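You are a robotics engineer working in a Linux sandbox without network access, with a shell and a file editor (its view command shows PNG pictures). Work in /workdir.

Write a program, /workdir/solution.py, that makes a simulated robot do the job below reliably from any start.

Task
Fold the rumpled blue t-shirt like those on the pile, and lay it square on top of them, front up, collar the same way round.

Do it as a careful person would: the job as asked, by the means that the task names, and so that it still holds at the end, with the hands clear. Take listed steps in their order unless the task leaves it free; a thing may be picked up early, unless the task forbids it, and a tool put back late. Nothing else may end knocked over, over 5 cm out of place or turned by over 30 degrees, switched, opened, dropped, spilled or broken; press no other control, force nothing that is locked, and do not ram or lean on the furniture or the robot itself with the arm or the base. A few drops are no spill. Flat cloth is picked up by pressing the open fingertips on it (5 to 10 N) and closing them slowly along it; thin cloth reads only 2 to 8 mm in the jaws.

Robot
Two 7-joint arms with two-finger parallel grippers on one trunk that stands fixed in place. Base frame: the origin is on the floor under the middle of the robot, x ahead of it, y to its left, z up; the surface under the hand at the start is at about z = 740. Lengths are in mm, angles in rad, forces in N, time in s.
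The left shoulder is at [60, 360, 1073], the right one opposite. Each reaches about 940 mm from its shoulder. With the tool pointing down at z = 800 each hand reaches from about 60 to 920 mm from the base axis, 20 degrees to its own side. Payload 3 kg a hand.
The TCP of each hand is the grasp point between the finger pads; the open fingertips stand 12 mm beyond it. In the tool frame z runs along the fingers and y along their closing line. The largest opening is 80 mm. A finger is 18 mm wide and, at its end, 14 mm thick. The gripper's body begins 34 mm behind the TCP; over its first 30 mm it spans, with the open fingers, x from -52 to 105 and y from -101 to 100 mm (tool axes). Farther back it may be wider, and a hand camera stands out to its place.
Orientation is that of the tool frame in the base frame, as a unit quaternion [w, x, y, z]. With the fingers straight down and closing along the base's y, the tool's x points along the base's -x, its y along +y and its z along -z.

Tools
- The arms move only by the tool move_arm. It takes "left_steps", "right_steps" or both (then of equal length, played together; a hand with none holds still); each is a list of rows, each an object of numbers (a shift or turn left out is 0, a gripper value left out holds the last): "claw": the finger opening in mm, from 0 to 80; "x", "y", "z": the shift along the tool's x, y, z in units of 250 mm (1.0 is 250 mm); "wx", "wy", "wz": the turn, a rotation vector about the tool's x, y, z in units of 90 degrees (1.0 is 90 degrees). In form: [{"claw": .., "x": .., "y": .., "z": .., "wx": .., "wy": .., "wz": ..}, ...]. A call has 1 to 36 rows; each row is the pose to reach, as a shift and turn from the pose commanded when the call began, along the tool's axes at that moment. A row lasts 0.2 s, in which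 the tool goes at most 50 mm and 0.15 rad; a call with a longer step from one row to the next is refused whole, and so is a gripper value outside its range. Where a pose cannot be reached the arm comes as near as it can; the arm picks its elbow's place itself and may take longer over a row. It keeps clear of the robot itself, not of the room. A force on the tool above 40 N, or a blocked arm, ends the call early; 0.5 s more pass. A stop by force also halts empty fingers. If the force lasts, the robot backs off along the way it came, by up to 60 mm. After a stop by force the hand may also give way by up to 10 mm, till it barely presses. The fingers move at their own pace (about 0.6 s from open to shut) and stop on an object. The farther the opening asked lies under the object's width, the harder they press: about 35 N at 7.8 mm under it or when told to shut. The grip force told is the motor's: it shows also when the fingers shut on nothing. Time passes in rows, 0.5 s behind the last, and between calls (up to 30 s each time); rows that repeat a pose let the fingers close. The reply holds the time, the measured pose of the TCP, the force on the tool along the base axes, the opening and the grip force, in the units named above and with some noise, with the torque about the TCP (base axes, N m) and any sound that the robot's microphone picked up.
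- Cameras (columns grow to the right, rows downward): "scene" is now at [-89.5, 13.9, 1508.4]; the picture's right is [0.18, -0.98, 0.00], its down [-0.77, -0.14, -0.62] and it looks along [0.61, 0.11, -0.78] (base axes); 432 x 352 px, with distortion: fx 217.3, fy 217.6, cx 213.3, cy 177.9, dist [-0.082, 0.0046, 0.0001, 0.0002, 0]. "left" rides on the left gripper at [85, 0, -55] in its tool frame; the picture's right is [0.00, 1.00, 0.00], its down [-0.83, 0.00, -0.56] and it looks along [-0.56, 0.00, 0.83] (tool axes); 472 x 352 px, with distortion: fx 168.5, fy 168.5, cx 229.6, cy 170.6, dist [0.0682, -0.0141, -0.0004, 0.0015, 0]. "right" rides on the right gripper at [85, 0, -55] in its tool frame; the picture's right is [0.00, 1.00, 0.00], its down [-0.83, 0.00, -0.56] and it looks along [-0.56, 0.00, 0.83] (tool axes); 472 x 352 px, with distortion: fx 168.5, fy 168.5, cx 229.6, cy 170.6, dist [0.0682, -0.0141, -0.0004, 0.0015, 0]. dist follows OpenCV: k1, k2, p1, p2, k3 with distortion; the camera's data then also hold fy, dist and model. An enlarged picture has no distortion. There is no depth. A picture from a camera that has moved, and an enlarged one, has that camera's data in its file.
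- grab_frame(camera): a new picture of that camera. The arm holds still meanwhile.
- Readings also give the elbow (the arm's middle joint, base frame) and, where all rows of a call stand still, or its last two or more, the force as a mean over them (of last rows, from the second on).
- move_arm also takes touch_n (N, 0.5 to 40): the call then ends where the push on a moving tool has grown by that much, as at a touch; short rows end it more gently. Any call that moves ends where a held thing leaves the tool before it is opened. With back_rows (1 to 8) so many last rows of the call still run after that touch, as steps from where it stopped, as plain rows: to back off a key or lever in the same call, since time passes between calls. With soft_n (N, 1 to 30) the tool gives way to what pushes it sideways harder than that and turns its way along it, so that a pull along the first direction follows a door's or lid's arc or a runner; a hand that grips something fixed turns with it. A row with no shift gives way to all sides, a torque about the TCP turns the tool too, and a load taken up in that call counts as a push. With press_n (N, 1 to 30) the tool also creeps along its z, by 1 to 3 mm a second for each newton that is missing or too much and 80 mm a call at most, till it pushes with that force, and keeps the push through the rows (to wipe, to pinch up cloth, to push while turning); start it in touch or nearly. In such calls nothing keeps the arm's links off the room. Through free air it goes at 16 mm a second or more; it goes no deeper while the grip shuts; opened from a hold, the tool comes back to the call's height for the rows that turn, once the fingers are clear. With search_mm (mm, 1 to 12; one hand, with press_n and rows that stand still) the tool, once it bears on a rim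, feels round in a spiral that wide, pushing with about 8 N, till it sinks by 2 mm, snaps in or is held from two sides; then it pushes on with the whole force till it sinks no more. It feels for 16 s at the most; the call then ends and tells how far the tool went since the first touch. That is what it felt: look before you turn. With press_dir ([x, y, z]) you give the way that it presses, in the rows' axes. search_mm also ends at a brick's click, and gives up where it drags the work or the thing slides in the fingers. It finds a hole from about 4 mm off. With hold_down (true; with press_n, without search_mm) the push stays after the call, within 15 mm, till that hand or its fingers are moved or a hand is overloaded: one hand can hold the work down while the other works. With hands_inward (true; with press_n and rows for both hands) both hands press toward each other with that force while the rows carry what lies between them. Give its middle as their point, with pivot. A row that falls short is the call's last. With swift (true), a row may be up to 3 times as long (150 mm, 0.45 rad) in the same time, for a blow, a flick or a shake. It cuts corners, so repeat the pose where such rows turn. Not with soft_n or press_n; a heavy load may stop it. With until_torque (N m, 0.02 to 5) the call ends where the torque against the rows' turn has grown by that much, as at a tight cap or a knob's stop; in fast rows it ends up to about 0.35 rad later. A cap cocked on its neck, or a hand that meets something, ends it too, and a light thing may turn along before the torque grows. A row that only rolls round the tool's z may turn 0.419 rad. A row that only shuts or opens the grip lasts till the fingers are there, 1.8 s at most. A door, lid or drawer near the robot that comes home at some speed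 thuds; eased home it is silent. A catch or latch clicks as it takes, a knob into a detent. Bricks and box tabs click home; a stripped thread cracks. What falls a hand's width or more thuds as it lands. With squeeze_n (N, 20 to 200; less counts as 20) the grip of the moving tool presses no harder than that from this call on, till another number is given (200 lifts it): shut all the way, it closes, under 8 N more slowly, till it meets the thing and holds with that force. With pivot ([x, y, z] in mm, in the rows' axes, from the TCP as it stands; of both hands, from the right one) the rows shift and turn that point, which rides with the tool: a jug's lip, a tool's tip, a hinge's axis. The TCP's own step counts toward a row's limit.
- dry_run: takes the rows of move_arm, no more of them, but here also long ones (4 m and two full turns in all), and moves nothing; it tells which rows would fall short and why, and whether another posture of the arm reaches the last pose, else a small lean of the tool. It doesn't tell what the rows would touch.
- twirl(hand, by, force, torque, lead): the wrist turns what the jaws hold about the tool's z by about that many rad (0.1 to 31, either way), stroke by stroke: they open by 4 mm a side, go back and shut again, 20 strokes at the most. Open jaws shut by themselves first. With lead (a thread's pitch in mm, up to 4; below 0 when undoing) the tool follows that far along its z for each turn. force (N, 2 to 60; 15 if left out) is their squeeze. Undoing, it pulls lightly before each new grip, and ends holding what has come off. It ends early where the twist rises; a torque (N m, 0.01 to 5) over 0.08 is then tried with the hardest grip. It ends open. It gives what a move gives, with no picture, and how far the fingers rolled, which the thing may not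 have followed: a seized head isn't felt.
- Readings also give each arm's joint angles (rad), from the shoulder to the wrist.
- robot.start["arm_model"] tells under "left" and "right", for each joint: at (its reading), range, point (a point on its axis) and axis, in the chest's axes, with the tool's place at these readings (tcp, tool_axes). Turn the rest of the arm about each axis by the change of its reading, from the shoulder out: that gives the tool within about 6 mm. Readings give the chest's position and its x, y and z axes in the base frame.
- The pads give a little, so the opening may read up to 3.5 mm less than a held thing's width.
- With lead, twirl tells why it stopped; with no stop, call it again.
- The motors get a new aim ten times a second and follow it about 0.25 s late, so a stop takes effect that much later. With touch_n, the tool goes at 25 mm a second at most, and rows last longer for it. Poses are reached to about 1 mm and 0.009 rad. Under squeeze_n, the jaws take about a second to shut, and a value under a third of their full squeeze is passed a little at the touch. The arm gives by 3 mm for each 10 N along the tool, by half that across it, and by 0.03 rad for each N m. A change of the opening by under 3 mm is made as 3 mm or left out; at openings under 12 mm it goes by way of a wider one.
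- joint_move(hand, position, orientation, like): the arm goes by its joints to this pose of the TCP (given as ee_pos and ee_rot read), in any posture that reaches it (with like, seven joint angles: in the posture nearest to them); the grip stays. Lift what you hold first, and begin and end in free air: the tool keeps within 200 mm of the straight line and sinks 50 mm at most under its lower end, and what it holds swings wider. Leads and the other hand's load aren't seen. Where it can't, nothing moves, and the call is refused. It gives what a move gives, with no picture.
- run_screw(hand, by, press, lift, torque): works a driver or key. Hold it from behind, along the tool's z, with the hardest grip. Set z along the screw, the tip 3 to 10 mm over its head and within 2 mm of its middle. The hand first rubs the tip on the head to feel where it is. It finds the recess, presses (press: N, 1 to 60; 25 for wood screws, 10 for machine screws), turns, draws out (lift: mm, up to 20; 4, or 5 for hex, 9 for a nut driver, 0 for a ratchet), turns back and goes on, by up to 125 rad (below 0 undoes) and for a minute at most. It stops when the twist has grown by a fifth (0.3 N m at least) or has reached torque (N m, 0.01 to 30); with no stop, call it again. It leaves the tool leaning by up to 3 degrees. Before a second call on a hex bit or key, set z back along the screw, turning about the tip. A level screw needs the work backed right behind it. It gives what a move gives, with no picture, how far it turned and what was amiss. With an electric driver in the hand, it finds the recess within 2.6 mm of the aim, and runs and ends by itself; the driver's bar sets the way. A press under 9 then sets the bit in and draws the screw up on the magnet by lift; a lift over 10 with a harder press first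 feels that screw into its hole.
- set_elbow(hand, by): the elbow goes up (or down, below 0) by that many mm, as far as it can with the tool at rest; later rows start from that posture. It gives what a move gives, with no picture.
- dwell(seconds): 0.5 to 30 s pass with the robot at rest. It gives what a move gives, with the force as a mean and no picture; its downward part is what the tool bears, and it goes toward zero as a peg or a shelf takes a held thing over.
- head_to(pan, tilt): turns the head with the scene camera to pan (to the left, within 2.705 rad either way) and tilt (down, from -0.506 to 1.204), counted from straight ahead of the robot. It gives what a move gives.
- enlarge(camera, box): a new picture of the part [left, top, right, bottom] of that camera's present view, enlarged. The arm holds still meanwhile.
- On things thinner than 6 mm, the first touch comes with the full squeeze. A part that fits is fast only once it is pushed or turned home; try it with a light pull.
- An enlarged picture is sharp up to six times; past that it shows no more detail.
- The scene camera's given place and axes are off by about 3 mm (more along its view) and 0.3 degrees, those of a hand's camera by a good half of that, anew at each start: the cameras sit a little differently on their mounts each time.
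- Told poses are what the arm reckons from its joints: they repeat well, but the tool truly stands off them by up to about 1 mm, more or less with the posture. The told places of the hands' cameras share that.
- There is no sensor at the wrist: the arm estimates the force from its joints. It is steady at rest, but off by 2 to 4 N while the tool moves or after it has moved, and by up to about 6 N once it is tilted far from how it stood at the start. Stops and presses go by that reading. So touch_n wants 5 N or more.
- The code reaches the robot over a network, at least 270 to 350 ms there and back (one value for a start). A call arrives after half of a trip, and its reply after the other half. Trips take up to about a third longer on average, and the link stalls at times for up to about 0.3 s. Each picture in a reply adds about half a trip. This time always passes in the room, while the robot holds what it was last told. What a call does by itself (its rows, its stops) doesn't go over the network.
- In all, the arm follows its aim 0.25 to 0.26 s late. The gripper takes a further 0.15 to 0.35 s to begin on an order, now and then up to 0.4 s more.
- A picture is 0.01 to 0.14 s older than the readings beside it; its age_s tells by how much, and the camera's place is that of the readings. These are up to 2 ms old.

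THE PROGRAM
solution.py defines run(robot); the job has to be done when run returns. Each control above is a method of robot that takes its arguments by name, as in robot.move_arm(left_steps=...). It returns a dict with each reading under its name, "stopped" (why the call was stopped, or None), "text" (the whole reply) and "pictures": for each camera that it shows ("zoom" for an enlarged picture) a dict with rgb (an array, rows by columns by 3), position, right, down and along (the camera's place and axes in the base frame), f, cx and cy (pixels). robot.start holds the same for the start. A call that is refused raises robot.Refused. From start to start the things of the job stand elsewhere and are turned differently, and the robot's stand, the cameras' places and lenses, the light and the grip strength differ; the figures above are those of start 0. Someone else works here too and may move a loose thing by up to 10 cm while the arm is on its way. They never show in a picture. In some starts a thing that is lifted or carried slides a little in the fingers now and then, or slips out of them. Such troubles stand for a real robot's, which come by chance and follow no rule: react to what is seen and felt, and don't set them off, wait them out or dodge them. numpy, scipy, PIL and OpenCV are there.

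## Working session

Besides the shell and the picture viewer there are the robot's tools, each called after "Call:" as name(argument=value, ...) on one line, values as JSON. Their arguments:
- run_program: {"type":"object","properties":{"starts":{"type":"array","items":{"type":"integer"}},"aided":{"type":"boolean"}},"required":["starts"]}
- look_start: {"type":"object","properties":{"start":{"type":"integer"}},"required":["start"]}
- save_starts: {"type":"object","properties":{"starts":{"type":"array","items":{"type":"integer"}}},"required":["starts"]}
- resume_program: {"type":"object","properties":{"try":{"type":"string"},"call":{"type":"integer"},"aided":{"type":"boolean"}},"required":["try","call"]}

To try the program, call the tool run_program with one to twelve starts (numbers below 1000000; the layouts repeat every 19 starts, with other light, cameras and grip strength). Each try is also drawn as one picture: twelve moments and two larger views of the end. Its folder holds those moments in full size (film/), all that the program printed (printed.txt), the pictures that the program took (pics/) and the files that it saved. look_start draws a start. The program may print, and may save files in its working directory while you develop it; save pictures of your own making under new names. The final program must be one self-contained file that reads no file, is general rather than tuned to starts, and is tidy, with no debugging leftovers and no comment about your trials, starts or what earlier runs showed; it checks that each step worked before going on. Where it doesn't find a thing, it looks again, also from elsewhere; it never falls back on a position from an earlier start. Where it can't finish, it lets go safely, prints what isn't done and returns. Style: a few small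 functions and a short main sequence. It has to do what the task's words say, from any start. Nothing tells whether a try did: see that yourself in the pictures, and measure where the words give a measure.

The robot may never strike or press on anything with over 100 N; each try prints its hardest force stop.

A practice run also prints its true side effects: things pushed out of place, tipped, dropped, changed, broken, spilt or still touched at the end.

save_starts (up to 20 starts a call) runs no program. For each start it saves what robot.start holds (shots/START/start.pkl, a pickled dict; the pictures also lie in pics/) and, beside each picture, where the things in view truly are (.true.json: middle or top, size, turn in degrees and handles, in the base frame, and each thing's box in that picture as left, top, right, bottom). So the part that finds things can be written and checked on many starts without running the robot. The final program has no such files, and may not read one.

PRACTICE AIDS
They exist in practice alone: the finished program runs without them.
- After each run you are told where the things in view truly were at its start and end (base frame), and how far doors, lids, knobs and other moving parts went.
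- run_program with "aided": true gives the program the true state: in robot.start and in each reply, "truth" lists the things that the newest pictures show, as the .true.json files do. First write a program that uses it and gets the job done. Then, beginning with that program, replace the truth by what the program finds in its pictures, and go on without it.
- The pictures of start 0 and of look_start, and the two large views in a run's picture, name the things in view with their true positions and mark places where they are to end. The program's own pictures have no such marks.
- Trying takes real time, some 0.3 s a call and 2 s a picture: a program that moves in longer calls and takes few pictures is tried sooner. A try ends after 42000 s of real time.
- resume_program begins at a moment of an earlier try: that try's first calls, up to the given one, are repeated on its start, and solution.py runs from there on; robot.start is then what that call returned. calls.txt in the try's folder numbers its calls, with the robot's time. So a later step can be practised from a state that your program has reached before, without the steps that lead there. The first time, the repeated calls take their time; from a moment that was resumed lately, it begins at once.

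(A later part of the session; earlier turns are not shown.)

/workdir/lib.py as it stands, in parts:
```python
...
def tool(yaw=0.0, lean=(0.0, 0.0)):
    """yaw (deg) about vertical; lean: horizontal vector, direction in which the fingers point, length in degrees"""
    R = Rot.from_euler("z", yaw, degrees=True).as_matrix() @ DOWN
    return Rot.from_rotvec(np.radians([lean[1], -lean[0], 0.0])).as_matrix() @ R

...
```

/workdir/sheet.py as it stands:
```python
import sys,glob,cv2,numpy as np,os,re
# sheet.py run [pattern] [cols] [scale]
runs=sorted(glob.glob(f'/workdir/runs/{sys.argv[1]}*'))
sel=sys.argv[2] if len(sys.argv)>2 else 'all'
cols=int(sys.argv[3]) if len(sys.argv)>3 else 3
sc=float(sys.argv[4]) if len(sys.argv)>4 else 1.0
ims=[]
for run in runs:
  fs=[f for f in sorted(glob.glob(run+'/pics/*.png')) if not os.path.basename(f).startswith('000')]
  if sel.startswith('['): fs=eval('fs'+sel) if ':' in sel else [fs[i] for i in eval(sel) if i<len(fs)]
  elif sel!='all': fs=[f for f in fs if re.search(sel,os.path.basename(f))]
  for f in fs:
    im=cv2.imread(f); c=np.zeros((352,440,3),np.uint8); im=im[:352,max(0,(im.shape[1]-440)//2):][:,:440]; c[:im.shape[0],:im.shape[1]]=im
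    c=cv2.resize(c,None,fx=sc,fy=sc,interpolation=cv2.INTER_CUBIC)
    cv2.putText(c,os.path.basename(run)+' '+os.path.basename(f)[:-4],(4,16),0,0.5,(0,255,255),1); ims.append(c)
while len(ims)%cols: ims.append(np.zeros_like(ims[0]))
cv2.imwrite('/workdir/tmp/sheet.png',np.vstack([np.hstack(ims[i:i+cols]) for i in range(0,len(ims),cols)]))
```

Call:
run_program(starts=[0,1,2,3,4,5,6,7,8,9,10,11], aided=true)

```text
start 0: the program ran to its end; ended at 21 s after 7 calls; force stops 0; side effects: ln tee is still touched; picture: runs/006_start0/film.png
truly, at the start (base frame, mm): blue t-shirt middle [578.0, 74.0, 751.0], its own corners (two of the hem, then the upper outer ends) [[332.0, 305.0, 742.0], [336.0, -136.0, 741.0], [716.0, -185.0, 762.0], [723.0, 306.0, 741.0]], the middle of its top edge [736.0, 60.0, 742.0], 56% lying open; folded blue t-shirt middle [524.0, -384.0, 769.0], turned -89.0 degrees; folded blue t-shirt middle [541.0, -379.0, 749.0], turned -91.0 degrees
truly, at the end (base frame, mm): blue t-shirt middle [462.0, 89.0, 1098.0], its own corners (two of the hem, then the upper outer ends) [[468.0, 311.0, 1405.0], [456.0, -142.0, 1401.0], [430.0, -163.0, 893.0], [448.0, 317.0, 922.0]], the middle of its top edge [465.0, 108.0, 794.0], 11% lying open
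variant 0 0 50 25 10 0
t=4.4 real=2 stop=None l:[341.6, 280.5, 800.3] e[-0.6, 0.4, 0.3] F[1.6, -1.9, 2.3] o50.0 r:[345.3, -110.5, 799.9] e[-0.5, 0.4, -0.1] F[1.8, -1.8, 2.0] o50.0
t=6.3 real=10 stop=None l:[342.7, 279.6, 758.6] e[0.5, -0.5, -0.4] F[0.0, 1.0, 1.6] o50.0 r:[346.2, -111.2, 759.4] e[0.4, -0.3, 0.4] F[-0.7, 0.1, 0.1] o50.0
t=13.2 real=124 stop=None l:[342.3, 279.7, 753.9] e[-0.4, 0.1, -4.7] F[-0.7, -1.5, 12.7] o6.5 r:[346.2, -111.1, 754.5] e[0.0, 0.1, -4.9] F[1.2, -1.4, 4.1] o4.4
t=20.1 real=229 stop=None l:[466.2, 283.8, 1408.6] e[2.2, -1.8, -1.4] F[1.8, -0.5, -0.1] o6.1 r:[462.0, -117.5, 1409.5] e[-2.0, -1.1, -0.5] F[1.0, -1.9, -0.2] o4.4
truth [{'name': 'blue t-shirt', 'centre': [464.0, 87.0, 1098.0], 'corners': [[417.0, 299.0, 1067.0], [428.0, -157.0, 901.0], [475.0, -174.0, 877.0], [499.0, 327.0, 910.0]], 'top_z': 1425.0, 'own_corners': [[468.0, 311.0, 1405.0], [456.0, -142.0, 1401.0], [430.0, -155.0, 893.0], [449.0, 308.0, 921.0]], 'lies_open': 0.11, 'neck': [474.0, 106.0, 794.0]}]
[466.2, 283.8, 1408.6] [462.0, -117.5, 1409.5]

start 1: the program ran to its end; ended at 12 s after 7 calls; force stops 0; side effects: none; picture: runs/006_start1/film.png
truly, at the start (base frame, mm): blue t-shirt middle [539.0, 136.0, 751.0], its own corners (two of the hem, then the upper outer ends) [[289.0, 362.0, 742.0], [300.0, -79.0, 741.0], [681.0, -120.0, 762.0], [679.0, 371.0, 741.0]], the middle of its top edge [697.0, 125.0, 742.0], 55% lying open; folded blue t-shirt middle [474.0, -334.0, 769.0], turned -89.0 degrees; folded blue t-shirt middle [491.0, -329.0, 749.0], turned -91.0 degrees
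truly, at the end (base frame, mm): blue t-shirt middle [539.0, 136.0, 751.0], its own corners (two of the hem, then the upper outer ends) [[289.0, 362.0, 742.0], [300.0, -79.0, 741.0], [681.0, -120.0, 762.0], [679.0, 371.0, 741.0]], the middle of its top edge [697.0, 125.0, 742.0], 55% lying open; folded blue t-shirt middle [474.0, -334.0, 769.0], turned -89.0 degrees; folded blue t-shirt middle [491.0, -329.0, 749.0], turned -91.0 degrees
variant 1 0 30 12 2 0
t=5.2 real=3 stop=None l:[315.9, 342.5, 887.8] e[24.6, -7.6, 87.8] F[-0.6, -0.7, -0.3] o30.0 r:[325.7, -70.9, 864.3] e[24.0, -3.9, 64.3] F[0.5, -0.3, 2.1] o30.0
t=6.8 real=4 stop=None l:[316.2, 343.2, 876.8] e[24.9, -6.9, 117.8] F[-0.6, 0.2, -0.1] o30.0 r:[317.6, -68.9, 829.4] e[15.9, -1.9, 70.4] F[-1.3, 0.3, 2.8] o30.0
t=9.4 real=5 stop=None l:[316.4, 342.8, 867.5] e[0.2, -0.4, -9.3] F[0.1, 1.2, 1.8] o0.0 r:[317.3, -69.3, 824.0] e[-0.3, -0.4, -5.4] F[-0.9, -0.8, 3.3] o0.0
t=11.0 real=6 stop=None l:[316.8, 343.2, 865.1] e[-99.7, -12.3, -544.9] F[0.3, 0.8, -0.4] o0.0 r:[308.9, -68.0, 817.8] e[-107.6, 4.5, -592.2] F[0.0, -0.9, 2.2] o0.0
truth [{'name': 'blue t-shirt', 'centre': [539.0, 136.0, 751.0], 'corners': [[276.0, 352.0, 764.0], [298.0, -80.0, 754.0], [714.0, -112.0, 752.0], [707.0, 368.0, 760.0]], 'top_z': 785.0, 'own_corners': [[289.0, 362.0, 742.0], [300.0, -79.0, 741.0], [681.0, -120.0, 762.0], [679.0, 371.0, 741.0]], 'lies_open': 0.55, 'neck': [697.0, 125.0, 742.0]}]
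[316.8, 343.2, 865.1] [308.9, -68.0, 817.8]

start 2: the program ran to its end; ended at 18 s after 7 calls; force stops 0; side effects: ln tee is still touched; picture: runs/006_start2/film.png
truly, at the start (base frame, mm): blue t-shirt middle [676.0, 109.0, 751.0], its own corners (two of the hem, then the upper outer ends) [[417.0, 324.0, 742.0], [448.0, -117.0, 741.0], [830.0, -140.0, 763.0], [806.0, 349.0, 741.0]], the middle of its top edge [835.0, 104.0, 742.0], 56% lying open; folded blue t-shirt middle [574.0, -384.0, 769.0], turned -89.0 degrees; folded blue t-shirt middle [591.0, -379.0, 749.0], turned -91.0 degrees
truly, at the end (base frame, mm): blue t-shirt middle [575.0, 263.0, 968.0], its own corners (two of the hem, then the upper outer ends) [[566.0, 341.0, 1386.0], [563.0, 363.0, 916.0], [612.0, 46.0, 756.0], [532.0, 298.0, 886.0]], the middle of its top edge [652.0, 329.0, 742.0], 16% lying open
variant 2 0 20 12 2 0
t=3.5 real=2 stop=None l:[420.1, 311.7, 799.5] e[0.3, -0.5, -0.5] F[-0.2, -1.1, 2.3] o20.0 r:[449.4, -104.7, 799.9] e[0.2, 0.2, -0.1] F[0.1, -0.8, 2.1] o19.8
t=5.1 real=7 stop=None l:[419.9, 312.8, 759.9] e[0.1, 0.6, 0.9] F[-0.2, -0.1, 3.1] o20.0 r:[448.8, -104.8, 760.3] e[-0.4, 0.1, 1.3] F[0.2, -0.6, 1.2] o20.0
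t=11.9 real=66 stop=None l:[419.5, 312.9, 756.2] e[-0.4, 0.1, -3.7] F[0.3, 0.1, 7.4] o2.6 r:[449.3, -104.6, 755.8] e[0.5, 0.2, -4.5] F[-0.9, -0.6, 7.4] o0.8
t=17.7 real=125 stop=None l:[555.1, 316.5, 1408.5] e[0.6, -1.1, -1.5] F[0.5, 0.3, -2.2] o2.1 r:[556.7, -110.1, 1408.2] e[2.2, 0.3, -1.8] F[-0.3, 0.4, 0.7] o0.5
truth [{'name': 'blue t-shirt', 'centre': [573.0, 266.0, 968.0], 'corners': [[470.0, 321.0, 912.0], [591.0, 47.0, 746.0], [698.0, 78.0, 741.0], [613.0, 376.0, 772.0]], 'top_z': 1397.0, 'own_corners': [[566.0, 341.0, 1386.0], [561.0, 369.0, 917.0], [612.0, 46.0, 756.0], [525.0, 306.0, 887.0]], 'lies_open': 0.16, 'neck': [652.0, 329.0, 742.0]}]
[555.1, 316.5, 1408.5] [556.7, -110.1, 1408.2]

start 3: the program ran to its end; ended at 16 s after 7 calls; force stops 0; side effects: ln tee is still touched; picture: runs/006_start3/film.png
truly, at the start (base frame, mm): blue t-shirt middle [563.0, 4.0, 751.0], its own corners (two of the hem, then the upper outer ends) [[337.0, 253.0, 742.0], [305.0, -187.0, 741.0], [681.0, -265.0, 763.0], [726.0, 224.0, 741.0]], the middle of its top edge [720.0, -23.0, 742.0], 56% lying open; folded blue t-shirt middle [474.0, -484.0, 769.0], turned -89.0 degrees; folded blue t-shirt middle [491.0, -479.0, 749.0], turned -91.0 degrees
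truly, at the end (base frame, mm): blue t-shirt middle [444.0, 27.0, 1086.0], its own corners (two of the hem, then the upper outer ends) [[446.0, 250.0, 1395.0], [446.0, -192.0, 1397.0], [418.0, -232.0, 886.0], [414.0, 266.0, 902.0]], the middle of its top edge [439.0, 35.0, 783.0], 11% lying open
variant 3 45 40 6 6 0
t=4.9 real=2 stop=None l:[343.0, 246.8, 799.5] e[0.5, 0.2, -0.5] F[-0.6, 0.2, 1.0] o40.0 r:[311.5, -182.1, 800.0] e[0.1, -0.6, 0.0] F[1.4, -1.6, 1.1] o40.0
t=6.5 real=7 stop=None l:[342.7, 246.0, 760.0] e[0.2, -0.6, 1.0] F[-1.2, 1.2, 1.1] o40.0 r:[311.4, -180.5, 758.8] e[-0.0, 1.0, -0.2] F[1.8, 0.0, 0.9] o40.0
t=9.2 real=36 stop=None l:[342.8, 245.9, 755.3] e[0.1, -0.1, -4.7] F[-0.6, 1.3, 1.4] o2.6 r:[311.6, -180.1, 754.3] e[0.2, 0.4, -4.5] F[1.3, 0.4, 3.6] o3.8
t=15.3 real=122 stop=None l:[446.6, 251.7, 1409.5] e[-0.4, -0.9, -0.5] F[0.1, -0.1, -0.6] o2.6 r:[446.4, -188.2, 1409.0] e[-0.6, -0.8, -1.0] F[0.1, 0.6, -0.3] o3.5
truth [{'name': 'blue t-shirt', 'centre': [446.0, 27.0, 1086.0], 'corners': [[431.0, 308.0, 892.0], [418.0, -229.0, 895.0], [464.0, -247.0, 870.0], [441.0, 302.0, 887.0]], 'top_z': 1422.0, 'own_corners': [[446.0, 250.0, 1395.0], [446.0, -192.0, 1397.0], [419.0, -227.0, 886.0], [411.0, 261.0, 902.0]], 'lies_open': 0.11, 'neck': [450.0, 34.0, 782.0]}]
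[446.6, 251.7, 1409.5] [446.4, -188.2, 1409.0]

start 4: the program ran to its end; ended at 16 s after 7 calls; force stops 0; side effects: ln tee is still touched; picture: runs/006_start4/film.png
truly, at the start (base frame, mm): blue t-shirt middle [568.0, 43.0, 751.0], its own corners (two of the hem, then the upper outer ends) [[292.0, 237.0, 742.0], [358.0, -200.0, 741.0], [741.0, -194.0, 763.0], [679.0, 293.0, 741.0]], the middle of its top edge [727.0, 51.0, 742.0], 56% lying open; folded blue t-shirt middle [474.0, -434.0, 769.0], turned -89.0 degrees; folded blue t-shirt middle [491.0, -429.0, 749.0], turned -91.0 degrees
truly, at the end (base frame, mm): blue t-shirt middle [444.0, -8.0, 1053.0], its own corners (two of the hem, then the upper outer ends) [[450.0, 242.0, 1404.0], [448.0, -202.0, 1397.0], [399.0, -260.0, 880.0], [420.0, 228.0, 838.0]], the middle of its top edge [424.0, -27.0, 750.0], 10% lying open
variant 4 45 26 4 4 0
t=5.0 real=3 stop=None l:[296.7, 233.4, 799.0] e[0.1, -0.2, -1.0] F[0.5, 1.5, 0.4] o26.0 r:[360.8, -195.4, 799.8] e[-0.6, 0.0, -0.2] F[-0.6, -0.5, 0.5] o26.2
t=6.6 real=7 stop=None l:[296.8, 233.6, 759.2] e[0.2, -0.0, 0.2] F[0.5, 3.3, 0.5] o26.0 r:[362.0, -195.0, 759.2] e[0.6, 0.4, 0.2] F[-1.0, 0.0, -0.3] o26.2
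t=9.1 real=37 stop=None l:[296.8, 232.9, 754.9] e[0.0, -0.7, -4.3] F[0.3, 2.3, 9.4] o2.2 r:[362.8, -194.9, 754.8] e[0.8, 0.1, -4.4] F[0.2, 2.3, 7.5] o3.4
t=15.6 real=121 stop=None l:[449.6, 240.8, 1409.7] e[0.6, -0.3, -0.3] F[0.7, -0.5, -1.4] o2.0 r:[448.7, -203.4, 1410.6] e[-0.3, -0.5, 0.6] F[-2.4, 1.1, 0.8] o3.2
truth [{'name': 'blue t-shirt', 'centre': [451.0, -6.0, 1053.0], 'corners': [[418.0, 229.0, 857.0], [439.0, -255.0, 885.0], [488.0, -262.0, 863.0], [489.0, 256.0, 827.0]], 'top_z': 1416.0, 'own_corners': [[450.0, 242.0, 1404.0], [448.0, -202.0, 1397.0], [440.0, -252.0, 876.0], [439.0, 238.0, 837.0]], 'lies_open': 0.1, 'neck': [424.0, -26.0, 751.0]}]
[449.6, 240.8, 1409.7] [448.7, -203.4, 1410.6]

start 5: the program ran to its end; ended at 16 s after 7 calls; force stops 0; side effects: ln tee is still touched; picture: runs/006_start5/film.png
truly, at the start (base frame, mm): blue t-shirt middle [536.0, 43.0, 751.0], its own corners (two of the hem, then the upper outer ends) [[287.0, 271.0, 742.0], [296.0, -171.0, 741.0], [677.0, -214.0, 763.0], [678.0, 277.0, 741.0]], the middle of its top edge [694.0, 31.0, 742.0], 56% lying open; folded blue t-shirt middle [474.0, -434.0, 769.0], turned -89.0 degrees; folded blue t-shirt middle [491.0, -429.0, 749.0], turned -91.0 degrees
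truly, at the end (base frame, mm): blue t-shirt middle [420.0, 46.0, 1086.0], its own corners (two of the hem, then the upper outer ends) [[421.0, 277.0, 1348.0], [423.0, -179.0, 1394.0], [374.0, -162.0, 907.0], [402.0, 281.0, 887.0]], the middle of its top edge [420.0, 40.0, 776.0], 11% lying open
variant 5 90 40 8 10 0
t=5.2 real=3 stop=None l:[297.0, 262.8, 799.7] e[-0.2, -0.4, -0.3] F[0.4, -0.5, -0.3] o40.0 r:[305.3, -162.6, 800.2] e[-0.5, 0.2, 0.2] F[0.6, 1.0, -0.6] o40.0
t=6.7 real=7 stop=None l:[296.9, 264.1, 759.8] e[-0.3, 0.9, 0.8] F[0.5, -0.9, 1.4] o39.8 r:[306.7, -162.6, 759.4] e[0.9, 0.2, 0.4] F[-0.7, 1.4, 0.6] o40.0
t=9.5 real=35 stop=None l:[297.4, 263.3, 757.0] e[0.5, -0.8, -2.8] F[-0.4, -2.3, 6.4] o1.8 r:[306.6, -161.8, 755.4] e[-0.1, 0.8, -4.0] F[-1.4, 3.2, 7.1] o3.0
t=15.8 real=106 stop=None l:[423.5, 265.0, 1406.7] e[2.0, -3.2, -3.3] F[2.1, -1.8, -2.0] o1.8 r:[422.4, -165.8, 1407.9] e[0.9, 2.0, -2.1] F[-1.7, 1.6, -1.4] o3.0
truth [{'name': 'blue t-shirt', 'centre': [425.0, 47.0, 1086.0], 'corners': [[406.0, 292.0, 903.0], [396.0, -188.0, 916.0], [451.0, -200.0, 873.0], [444.0, 320.0, 876.0]], 'top_z': 1413.0, 'own_corners': [[421.0, 277.0, 1348.0], [423.0, -179.0, 1394.0], [396.0, -157.0, 904.0], [411.0, 280.0, 886.0]], 'lies_open': 0.11, 'neck': [429.0, 41.0, 776.0]}]
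[423.5, 265.0, 1406.7] [422.4, -165.8, 1407.9]

start 6: the program ran to its end; ended at 11 s after 7 calls; force stops 0; side effects: none; picture: runs/006_start6/film.png
truly, at the start (base frame, mm): blue t-shirt middle [554.0, 107.0, 751.0], its own corners (two of the hem, then the upper outer ends) [[278.0, 300.0, 742.0], [345.0, -136.0, 741.0], [728.0, -129.0, 763.0], [664.0, 358.0, 741.0]], the middle of its top edge [713.0, 116.0, 742.0], 56% lying open; folded blue t-shirt middle [474.0, -384.0, 769.0], turned -89.0 degrees; folded blue t-shirt middle [491.0, -379.0, 749.0], turned -91.0 degrees
truly, at the end (base frame, mm): blue t-shirt middle [554.0, 107.0, 751.0], its own corners (two of the hem, then the upper outer ends) [[278.0, 300.0, 742.0], [345.0, -136.0, 741.0], [728.0, -129.0, 763.0], [664.0, 358.0, 741.0]], the middle of its top edge [713.0, 116.0, 742.0], 56% lying open; folded blue t-shirt middle [474.0, -384.0, 769.0], turned -89.0 degrees; folded blue t-shirt middle [491.0, -379.0, 749.0], turned -91.0 degrees
variant 6 0 40 12 0 20
t=4.9 real=2 stop=None l:[340.2, 269.7, 919.9] e[64.4, -17.8, 119.9] F[2.2, -1.2, 0.2] o40.2 r:[377.2, -121.5, 900.8] e[38.1, 3.3, 100.8] F[-0.9, 0.0, 1.0] o40.2
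t=6.6 real=4 stop=None l:[339.8, 269.1, 918.2] e[64.0, -18.4, 148.3] F[2.3, 0.2, 0.1] o40.2 r:[367.8, -123.0, 868.3] e[28.7, 1.8, 98.4] F[-1.1, 1.1, 0.3] o40.2
t=9.1 real=5 stop=None l:[342.0, 269.5, 901.4] e[2.2, 0.4, -10.0] F[1.3, -1.2, 0.8] o0.0 r:[370.0, -122.5, 855.7] e[2.2, 0.5, -5.8] F[-1.3, 0.8, 1.9] o0.0
t=10.8 real=6 stop=None l:[341.8, 269.8, 899.7] e[-85.6, -25.6, -510.3] F[1.3, -1.3, 0.8] o0.0 r:[359.5, -123.1, 840.2] e[-67.9, 9.5, -569.8] F[-0.6, 0.4, 1.3] o0.0
truth [{'name': 'blue t-shirt', 'centre': [554.0, 107.0, 751.0], 'corners': [[267.0, 289.0, 764.0], [343.0, -138.0, 754.0], [759.0, -118.0, 752.0], [692.0, 358.0, 760.0]], 'top_z': 785.0, 'own_corners': [[278.0, 300.0, 742.0], [345.0, -136.0, 741.0], [728.0, -129.0, 763.0], [664.0, 358.0, 741.0]], 'lies_open': 0.56, 'neck': [713.0, 116.0, 742.0]}]
[341.8, 269.8, 899.7] [359.5, -123.1, 840.2]

start 7: the program ran to its end; ended at 21 s after 7 calls; force stops 0; side effects: ln tee is still touched; picture: runs/006_start7/film.png
truly, at the start (base frame, mm): blue t-shirt middle [564.0, 41.0, 751.0], its own corners (two of the hem, then the upper outer ends) [[298.0, 248.0, 742.0], [342.0, -191.0, 741.0], [725.0, -204.0, 762.0], [686.0, 286.0, 741.0]], the middle of its top edge [723.0, 42.0, 742.0], 55% lying open; folded blue t-shirt middle [474.0, -434.0, 769.0], turned -89.0 degrees; folded blue t-shirt middle [491.0, -429.0, 749.0], turned -91.0 degrees
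truly, at the end (base frame, mm): blue t-shirt middle [442.0, 35.0, 1076.0], its own corners (two of the hem, then the upper outer ends) [[438.0, 251.0, 1383.0], [433.0, -178.0, 1391.0], [406.0, -203.0, 873.0], [421.0, 271.0, 889.0]], the middle of its top edge [442.0, 47.0, 769.0], 10% lying open
variant 7 0 30 45 2 0
t=6.2 real=3 stop=None l:[304.7, 203.5, 800.6] e[0.2, 0.1, 0.6] F[1.5, -0.8, -1.7] o29.7 r:[339.7, -146.3, 800.3] e[0.2, -0.3, 0.3] F[0.4, -0.3, 0.2] o30.1
t=7.8 real=8 stop=None l:[303.6, 203.4, 758.9] e[-0.9, -0.0, -0.1] F[0.3, -1.7, 0.2] o29.8 r:[339.6, -146.2, 758.6] e[0.1, -0.2, -0.4] F[0.6, -1.8, 0.4] o30.1
t=14.7 real=98 stop=None l:[303.9, 204.1, 757.5] e[0.3, 0.7, -1.4] F[-1.0, 0.1, 7.0] o7.0 r:[340.5, -145.4, 754.3] e[0.9, 0.8, -4.3] F[1.6, -0.2, 6.9] o5.2
t=20.2 real=169 stop=None l:[445.5, 211.0, 1407.0] e[3.5, 1.3, -3.0] F[1.6, -1.3, 1.9] o4.5 r:[444.7, -149.8, 1406.6] e[2.7, 2.5, -3.4] F[-1.0, 0.6, -2.3] o5.0
truth [{'name': 'blue t-shirt', 'centre': [444.0, 33.0, 1076.0], 'corners': [[402.0, 264.0, 906.0], [405.0, -216.0, 885.0], [462.0, -221.0, 863.0], [476.0, 286.0, 876.0]], 'top_z': 1419.0, 'own_corners': [[438.0, 251.0, 1383.0], [433.0, -178.0, 1391.0], [407.0, -215.0, 876.0], [425.0, 269.0, 888.0]], 'lies_open': 0.1, 'neck': [454.0, 45.0, 769.0]}]
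[445.5, 211.0, 1407.0] [444.7, -149.8, 1406.6]

start 8: the program ran to its end; ended at 10 s after 7 calls; force stops 0; side effects: none; picture: runs/006_start8/film.png
truly, at the start (base frame, mm): blue t-shirt middle [556.0, 86.0, 751.0], its own corners (two of the hem, then the upper outer ends) [[331.0, 337.0, 742.0], [297.0, -103.0, 741.0], [672.0, -183.0, 763.0], [720.0, 306.0, 741.0]], the middle of its top edge [713.0, 59.0, 742.0], 55% lying open; folded blue t-shirt middle [474.0, -384.0, 769.0], turned -89.0 degrees; folded blue t-shirt middle [491.0, -379.0, 749.0], turned -91.0 degrees
truly, at the end (base frame, mm): blue t-shirt middle [556.0, 86.0, 751.0], its own corners (two of the hem, then the upper outer ends) [[331.0, 337.0, 742.0], [297.0, -103.0, 741.0], [672.0, -183.0, 763.0], [720.0, 306.0, 741.0]], the middle of its top edge [713.0, 59.0, 742.0], 55% lying open; folded blue t-shirt middle [474.0, -384.0, 769.0], turned -89.0 degrees; folded blue t-shirt middle [491.0, -379.0, 749.0], turned -91.0 degrees
variant 8 0 30 12 2 25
t=3.0 real=2 stop=None l:[374.5, 293.0, 912.6] e[47.5, -32.3, 112.6] F[0.0, -1.4, 0.4] o29.8 r:[388.6, -120.1, 921.4] e[93.7, -29.3, 121.4] F[-1.1, -1.7, -1.2] o29.8
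t=4.7 real=3 stop=None l:[374.6, 293.3, 912.5] e[47.6, -32.0, 142.4] F[-0.2, -1.0, 0.0] o29.8 r:[370.0, -114.7, 890.8] e[75.1, -23.9, 120.7] F[0.5, -0.3, -0.1] o29.8
t=7.2 real=4 stop=None l:[376.1, 293.9, 899.9] e[1.5, 0.6, -6.3] F[0.6, 0.8, 1.6] o0.0 r:[375.0, -114.9, 872.4] e[5.0, -0.2, -12.1] F[-0.2, -0.3, -1.2] o0.0
t=8.8 real=6 stop=None l:[376.0, 293.9, 900.0] e[-54.9, -37.3, -510.0] F[0.5, 0.9, 1.6] o0.0 r:[347.9, -107.6, 851.0] e[-83.0, -10.8, -559.0] F[0.4, -1.2, -1.7] o0.0
truth [{'name': 'blue t-shirt', 'centre': [556.0, 86.0, 751.0], 'corners': [[295.0, -105.0, 754.0], [705.0, -179.0, 752.0], [748.0, 299.0, 760.0], [317.0, 328.0, 764.0]], 'top_z': 785.0, 'own_corners': [[331.0, 337.0, 742.0], [297.0, -103.0, 741.0], [672.0, -183.0, 763.0], [720.0, 306.0, 741.0]], 'lies_open': 0.55, 'neck': [713.0, 59.0, 742.0]}]
[376.0, 293.9, 900.0] [347.9, -107.6, 851.0]

start 9: the program ran to its end; ended at 13 s after 7 calls; force stops 0; side effects: none; picture: runs/006_start9/film.png
truly, at the start (base frame, mm): blue t-shirt middle [554.0, 72.0, 751.0], its own corners (two of the hem, then the upper outer ends) [[312.0, 306.0, 742.0], [309.0, -135.0, 741.0], [688.0, -189.0, 762.0], [702.0, 302.0, 741.0]], the middle of its top edge [712.0, 55.0, 742.0], 56% lying open; folded blue t-shirt middle [474.0, -384.0, 769.0], turned -89.0 degrees; folded blue t-shirt middle [491.0, -379.0, 749.0], turned -91.0 degrees
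truly, at the end (base frame, mm): blue t-shirt middle [554.0, 72.0, 751.0], its own corners (two of the hem, then the upper outer ends) [[312.0, 306.0, 742.0], [309.0, -135.0, 741.0], [688.0, -189.0, 762.0], [702.0, 302.0, 741.0]], the middle of its top edge [712.0, 55.0, 742.0], 56% lying open; folded blue t-shirt middle [474.0, -384.0, 769.0], turned -89.0 degrees; folded blue t-shirt middle [491.0, -379.0, 749.0], turned -91.0 degrees
variant 9 45 40 2 2 20
t=5.4 real=3 stop=None l:[364.7, 315.1, 893.3] e[53.6, 8.2, 93.3] F[-1.2, -0.5, -0.3] o39.9 r:[364.8, -133.4, 900.6] e[56.7, 2.5, 100.6] F[0.1, 0.0, 1.0] o39.9
t=7.0 real=4 stop=None l:[363.7, 314.1, 887.1] e[52.6, 7.2, 117.2] F[-1.0, -0.2, 1.1] o39.9 r:[354.3, -133.9, 875.1] e[46.2, 2.0, 105.2] F[0.5, -0.4, 0.6] o39.9
t=9.4 real=5 stop=None l:[365.5, 314.1, 874.2] e[1.8, 0.0, -6.1] F[-1.5, -0.9, 0.6] o0.0 r:[355.5, -132.6, 862.2] e[1.2, 1.3, -6.1] F[-0.6, 1.0, 1.9] o0.0
t=12.6 real=8 stop=None l:[323.9, 306.5, 841.7] e[-105.7, -3.0, -568.3] F[-0.4, -0.9, -0.7] o0.0 r:[324.4, -136.4, 850.7] e[-105.2, 2.1, -559.3] F[-1.1, 1.4, -1.3] o0.0
truth [{'name': 'blue t-shirt', 'centre': [554.0, 72.0, 751.0], 'corners': [[299.0, 297.0, 764.0], [306.0, -137.0, 754.0], [721.0, -183.0, 752.0], [730.0, 298.0, 760.0]], 'top_z': 785.0, 'own_corners': [[312.0, 306.0, 742.0], [309.0, -135.0, 741.0], [688.0, -189.0, 762.0], [702.0, 302.0, 741.0]], 'lies_open': 0.56, 'neck': [712.0, 55.0, 742.0]}]
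[323.9, 306.5, 841.7] [324.4, -136.4, 850.7]

start 10: the program ran to its end; ended at 14 s after 7 calls; force stops 0; side effects: ln tee is still touched; picture: runs/006_start10/film.png
truly, at the start (base frame, mm): blue t-shirt middle [682.0, 78.0, 751.0], its own corners (two of the hem, then the upper outer ends) [[424.0, 295.0, 742.0], [452.0, -146.0, 741.0], [834.0, -173.0, 762.0], [814.0, 317.0, 741.0]], the middle of its top edge [841.0, 72.0, 742.0], 56% lying open; folded blue t-shirt middle [574.0, -384.0, 769.0], turned -89.0 degrees; folded blue t-shirt middle [591.0, -379.0, 749.0], turned -91.0 degrees
truly, at the end (base frame, mm): blue t-shirt middle [556.0, 80.0, 1073.0], its own corners (two of the hem, then the upper outer ends) [[538.0, 295.0, 1392.0], [557.0, -147.0, 1383.0], [563.0, -162.0, 863.0], [547.0, 257.0, 888.0]], the middle of its top edge [534.0, 98.0, 760.0], 10% lying open
variant 10 0 40 70 0 0
t=3.5 real=2 stop=None l:[427.6, 225.0, 799.7] e[-0.8, -0.1, -0.3] F[2.2, -0.8, 1.2] o40.1 r:[446.9, -75.6, 800.5] e[-0.7, 0.5, 0.5] F[-1.2, 1.9, 0.6] o40.1
t=5.3 real=7 stop=None l:[429.6, 224.7, 759.5] e[1.2, -0.4, 0.5] F[-2.7, -0.9, 3.1] o40.1 r:[448.3, -77.1, 758.1] e[0.7, -1.0, -0.9] F[0.0, 0.3, -1.5] o40.1
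t=7.9 real=36 stop=None l:[430.4, 224.9, 760.0] e[0.8, 0.2, 0.5] F[0.7, 0.5, 6.7] o4.3 r:[449.1, -75.8, 754.7] e[0.8, 1.3, -3.4] F[-0.7, 1.3, 7.3] o4.3
t=13.1 real=109 stop=None l:[557.5, 231.7, 1406.8] e[-0.5, 1.2, -3.2] F[0.9, -0.2, -0.1] o4.1 r:[558.4, -80.3, 1397.1] e[0.4, 1.2, -12.9] F[0.5, 1.1, -1.3] o4.3
truth [{'name': 'blue t-shirt', 'centre': [568.0, 80.0, 1073.0], 'corners': [[539.0, 296.0, 1392.0], [560.0, -146.0, 1382.0], [639.0, -126.0, 857.0], [614.0, 284.0, 875.0]], 'top_z': 1416.0, 'own_corners': [[539.0, 296.0, 1392.0], [560.0, -146.0, 1382.0], [609.0, -138.0, 862.0], [569.0, 248.0, 887.0]], 'lies_open': 0.1, 'neck': [540.0, 96.0, 759.0]}]
[557.5, 231.7, 1406.8] [558.4, -80.3, 1397.1]

start 11: the program ran to its end; ended at 20 s after 7 calls; force stops 1, the hardest at 56 N; side effects: ln tee is still touched; picture: runs/006_start11/film.png
truly, at the start (base frame, mm): blue t-shirt middle [534.0, -46.0, 751.0], its own corners (two of the hem, then the upper outer ends) [[284.0, 180.0, 742.0], [296.0, -261.0, 741.0], [676.0, -304.0, 760.0], [674.0, 189.0, 741.0]], the middle of its top edge [692.0, -57.0, 742.0], 56% lying open; folded blue t-shirt middle [474.0, -484.0, 769.0], turned -89.0 degrees; folded blue t-shirt middle [491.0, -479.0, 749.0], turned -91.0 degrees
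truly, at the end (base frame, mm): blue t-shirt middle [395.0, -37.0, 1081.0], its own corners (two of the hem, then the upper outer ends) [[399.0, 183.0, 1399.0], [400.0, -269.0, 1397.0], [359.0, -287.0, 878.0], [355.0, 185.0, 904.0]], the middle of its top edge [398.0, -20.0, 776.0], 11% lying open
variant 11 0 60 12 -10 0
t=8.0 real=5 stop=None l:[274.1, 168.5, 850.0] e[-0.2, 0.8, 50.0] F[0.6, -2.6, -1.8] o60.1 r:[294.0, -249.5, 855.1] e[8.3, -0.2, 55.1] F[0.4, 0.5, -0.1] o60.1
t=9.9 real=9 stop=None l:[274.0, 167.6, 758.5] e[-0.3, -0.1, -0.5] F[0.3, -2.2, -2.0] o60.1 r:[285.7, -248.8, 758.1] e[0.0, 0.5, -0.9] F[-0.8, -0.2, 1.0] o60.1
t=13.4 real=56 stop=stopped in row 6 (left hand): the force on the tool passed its limit at 56 N (the readings are from after the stop); the commanded pose is now the measured one l:[273.9, 165.9, 755.3] e[-0.1, -1.7, -3.2] F[-1.2, -1.2, 1.2] o3.6 r:[285.4, -249.2, 754.4] e[-0.3, -0.4, -3.7] F[-0.1, -0.1, 2.2] o4.3
t=19.0 real=129 stop=None l:[399.3, 172.1, 1408.7] e[-0.7, -1.1, -1.3] F[1.3, -1.3, -4.8] o3.6 r:[400.2, -255.3, 1410.0] e[0.2, -0.5, 0.0] F[-0.1, -0.3, 0.1] o4.3
truth [{'name': 'blue t-shirt', 'centre': [400.0, -37.0, 1081.0], 'corners': [[382.0, 236.0, 893.0], [367.0, -285.0, 885.0], [415.0, -302.0, 862.0], [394.0, 234.0, 889.0]], 'top_z': 1426.0, 'own_corners': [[399.0, 183.0, 1399.0], [400.0, -269.0, 1397.0], [369.0, -283.0, 877.0], [370.0, 186.0, 902.0]], 'lies_open': 0.11, 'neck': [405.0, -21.0, 776.0]}]
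[399.3, 172.1, 1408.7] [400.2, -255.3, 1410.0]
```

```bash
cd /workdir; python3 sheet.py 006 zoom 4
```

```text
(no output)
```

View /workdir/tmp/sheet.png

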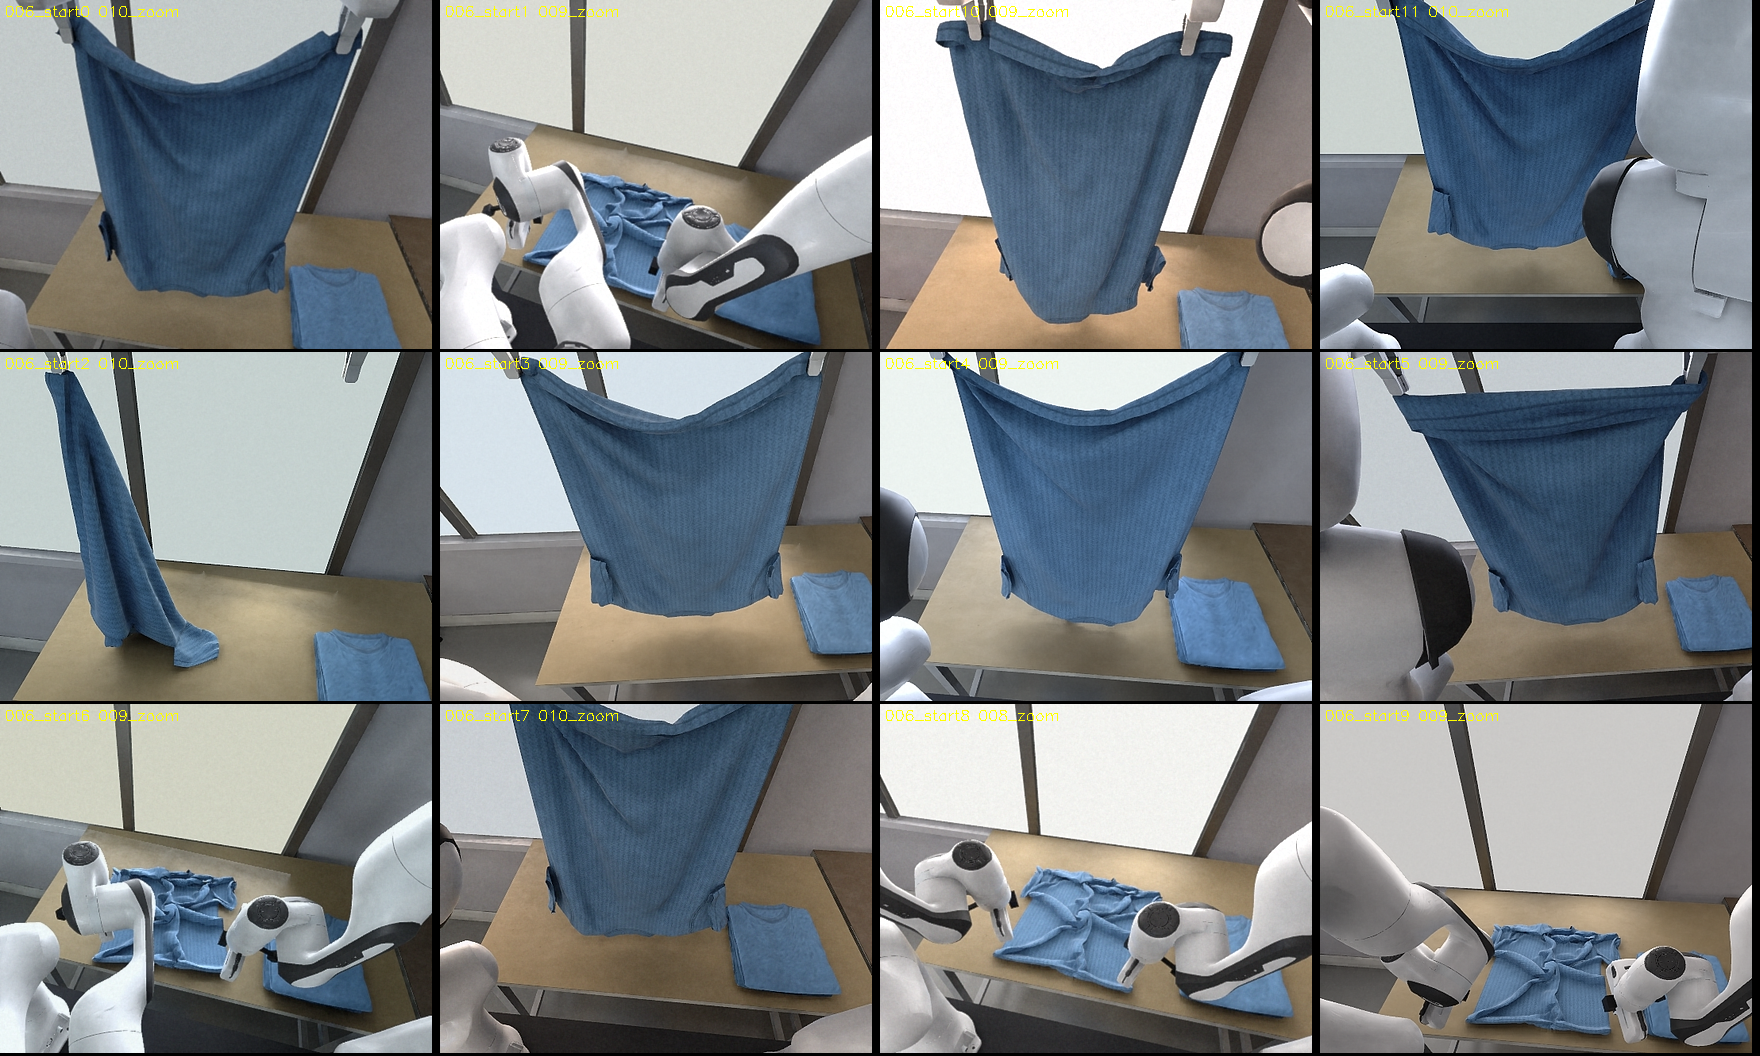

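```bash
cd /workdir; cat > kin.py <<'E'
import numpy as np, pickle
from scipy.spatial.transform import Rotation as Rot
from scipy.optimize import least_squares
from lib import tool
M=pickle.load(open('/workdir/shots/0/start.pkl','rb'))['arm_model']
C=np.array([0,0,1073.])
def fk(h,q):
    m=M[h]; R=np.eye(3); t=np.zeros(3); pts=[]
    for i in range(7):
        p=R@np.array(m['point'][i])+t; a=R@np.array(m['axis'][i]); pts.append(p+C)
        D=Rot.from_rotvec(a/np.linalg.norm(a)*(q[i]-m['at'][i])).as_matrix()
        R=D@R; t=D@(t-p)+p
    return R@np.array(m['tcp'])+t+C, R@np.array(m['tool_axes']).T, np.array(pts)
def ik(h,p,R,q0,fix=None):
    rg=np.array(M[h]['range'])
    def f(q):
        P,Rr,_=fk(h,q)
        e=[*(P-p),*(300*Rot.from_matrix(Rr@R.T).as_rotvec()),*(0.3*(q-q0))]
        if fix: e.append(200*(q[fix[0]]-fix[1]))
        return e
    s=least_squares(f,np.clip(q0,rg[:,0]+.02,rg[:,1]-.02),bounds=(rg[:,0],rg[:,1]))
    return s.x,np.linalg.norm(s.fun[:6])
if __name__=='__main__':
    np.set_printoptions(precision=2,suppress=True,linewidth=150)
    for p in ([291,355,830],[291,355,755],[330,240,830]):
      for q1 in (0,-0.6,-1.0,-1.4,-1.8,-2.2):
        q,e=ik('left',np.array(p),tool(-135),np.array([q1,0.5,-q1*0.6,2.8,0.0,0.5,-2.]),fix=(0,q1))
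        pts=fk('left',q)[2]
        print(p,q,round(e,1),'elbow',pts[3].round(),'wrist',pts[4].round())
E
python3 kin.py
```

```text
[291, 355, 830] [-0.   -0.1   0.03  3.04  0.01  0.31 -2.34] 54.9 elbow [ 109.  358. 1396.] wrist [ 269.  355. 1037.]
[291, 355, 830] [-0.63 -0.22  0.84  3.04  0.58  0.39 -2.73] 49.9 elbow [  85.  302. 1393.] wrist [ 268.  324. 1047.]
[291, 355, 830] [-1.    0.05  0.6   3.04 -1.59  0.   -1.17] 34.0 elbow [ 145.  407. 1385.] wrist [ 247.  437. 1007.]
[291, 355, 830] [-1.4   0.09  1.    3.04 -1.54  0.06 -1.23] 34.0 elbow [ 141.  422. 1383.] wrist [ 247.  434. 1006.]
[291, 355, 830] [-1.82  0.28  1.41  3.04 -1.4   0.28 -1.38] 30.6 elbow [ 114.  478. 1373.] wrist [ 252.  424. 1009.]
[291, 355, 830] [-2.17  1.54  1.39  3.04 -1.71  1.54 -1.49] 20.6 elbow [ -53.  666. 1068.] wrist [ 258.  428. 1035.]
[291, 355, 755] [-0.    0.38 -0.09  2.66 -2.81 -0.1   0.38] 0.1 elbow [ 254.  367. 1336.] wrist [372. 390. 962.]
[291, 355, 755] [-0.6   0.32  0.24  2.86 -1.96  0.08 -0.77] 0.0 elbow [ 216.  444. 1347.] wrist [293. 443. 962.]
[291, 355, 755] [-1.    0.37  0.58  2.89 -1.88  0.21 -0.92] 0.0 elbow [ 194.  486. 1343.] wrist [279. 442. 962.]
[291, 355, 755] [-1.4   0.51  0.89  2.93 -1.85  0.41 -1.05] 0.0 elbow [ 157.  545. 1324.] wrist [268. 440. 962.]
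[291, 355, 755] [-1.8   0.89  1.1   2.97 -1.9   0.82 -1.23] 0.0 elbow [  71.  638. 1244.] wrist [253. 435. 962.]
[291, 355, 755] [-2.2   1.53  1.02  3.03 -2.12  1.47 -1.51] 0.0 elbow [ -70.  658. 1042.] wrist [233. 421. 962.]
[330, 240, 830] [-0.   -0.12  0.5   3.04  0.27  0.21 -2.12] 0.1 elbow [  95.  320. 1395.] wrist [ 245.  261. 1037.]
[330, 240, 830] [-0.6  -0.22  1.26  3.    0.77  0.29 -2.46] 0.0 elbow [  69.  271. 1387.] wrist [ 242.  231. 1037.]
[330, 240, 830] [-0.99 -0.23  1.67  2.95  0.95  0.29 -2.6 ] 14.2 elbow [  84.  247. 1379.] wrist [ 250.  219. 1024.]
[330, 240, 830] [-1.42  0.41  1.52  2.93 -1.15  0.45 -1.15] 8.7 elbow [ 161.  474. 1362.] wrist [ 301.  318. 1030.]
[330, 240, 830] [-1.8   0.18  2.01  3.01 -0.66  0.27 -1.49] 0.0 elbow [ 128.  399. 1390.] wrist [ 273.  307. 1037.]
[330, 240, 830] [-2.2   0.12  2.51  3.03 -0.34  0.22 -1.71] 0.0 elbow [ 116.  367. 1395.] wrist [ 260.  293. 1037.]
```

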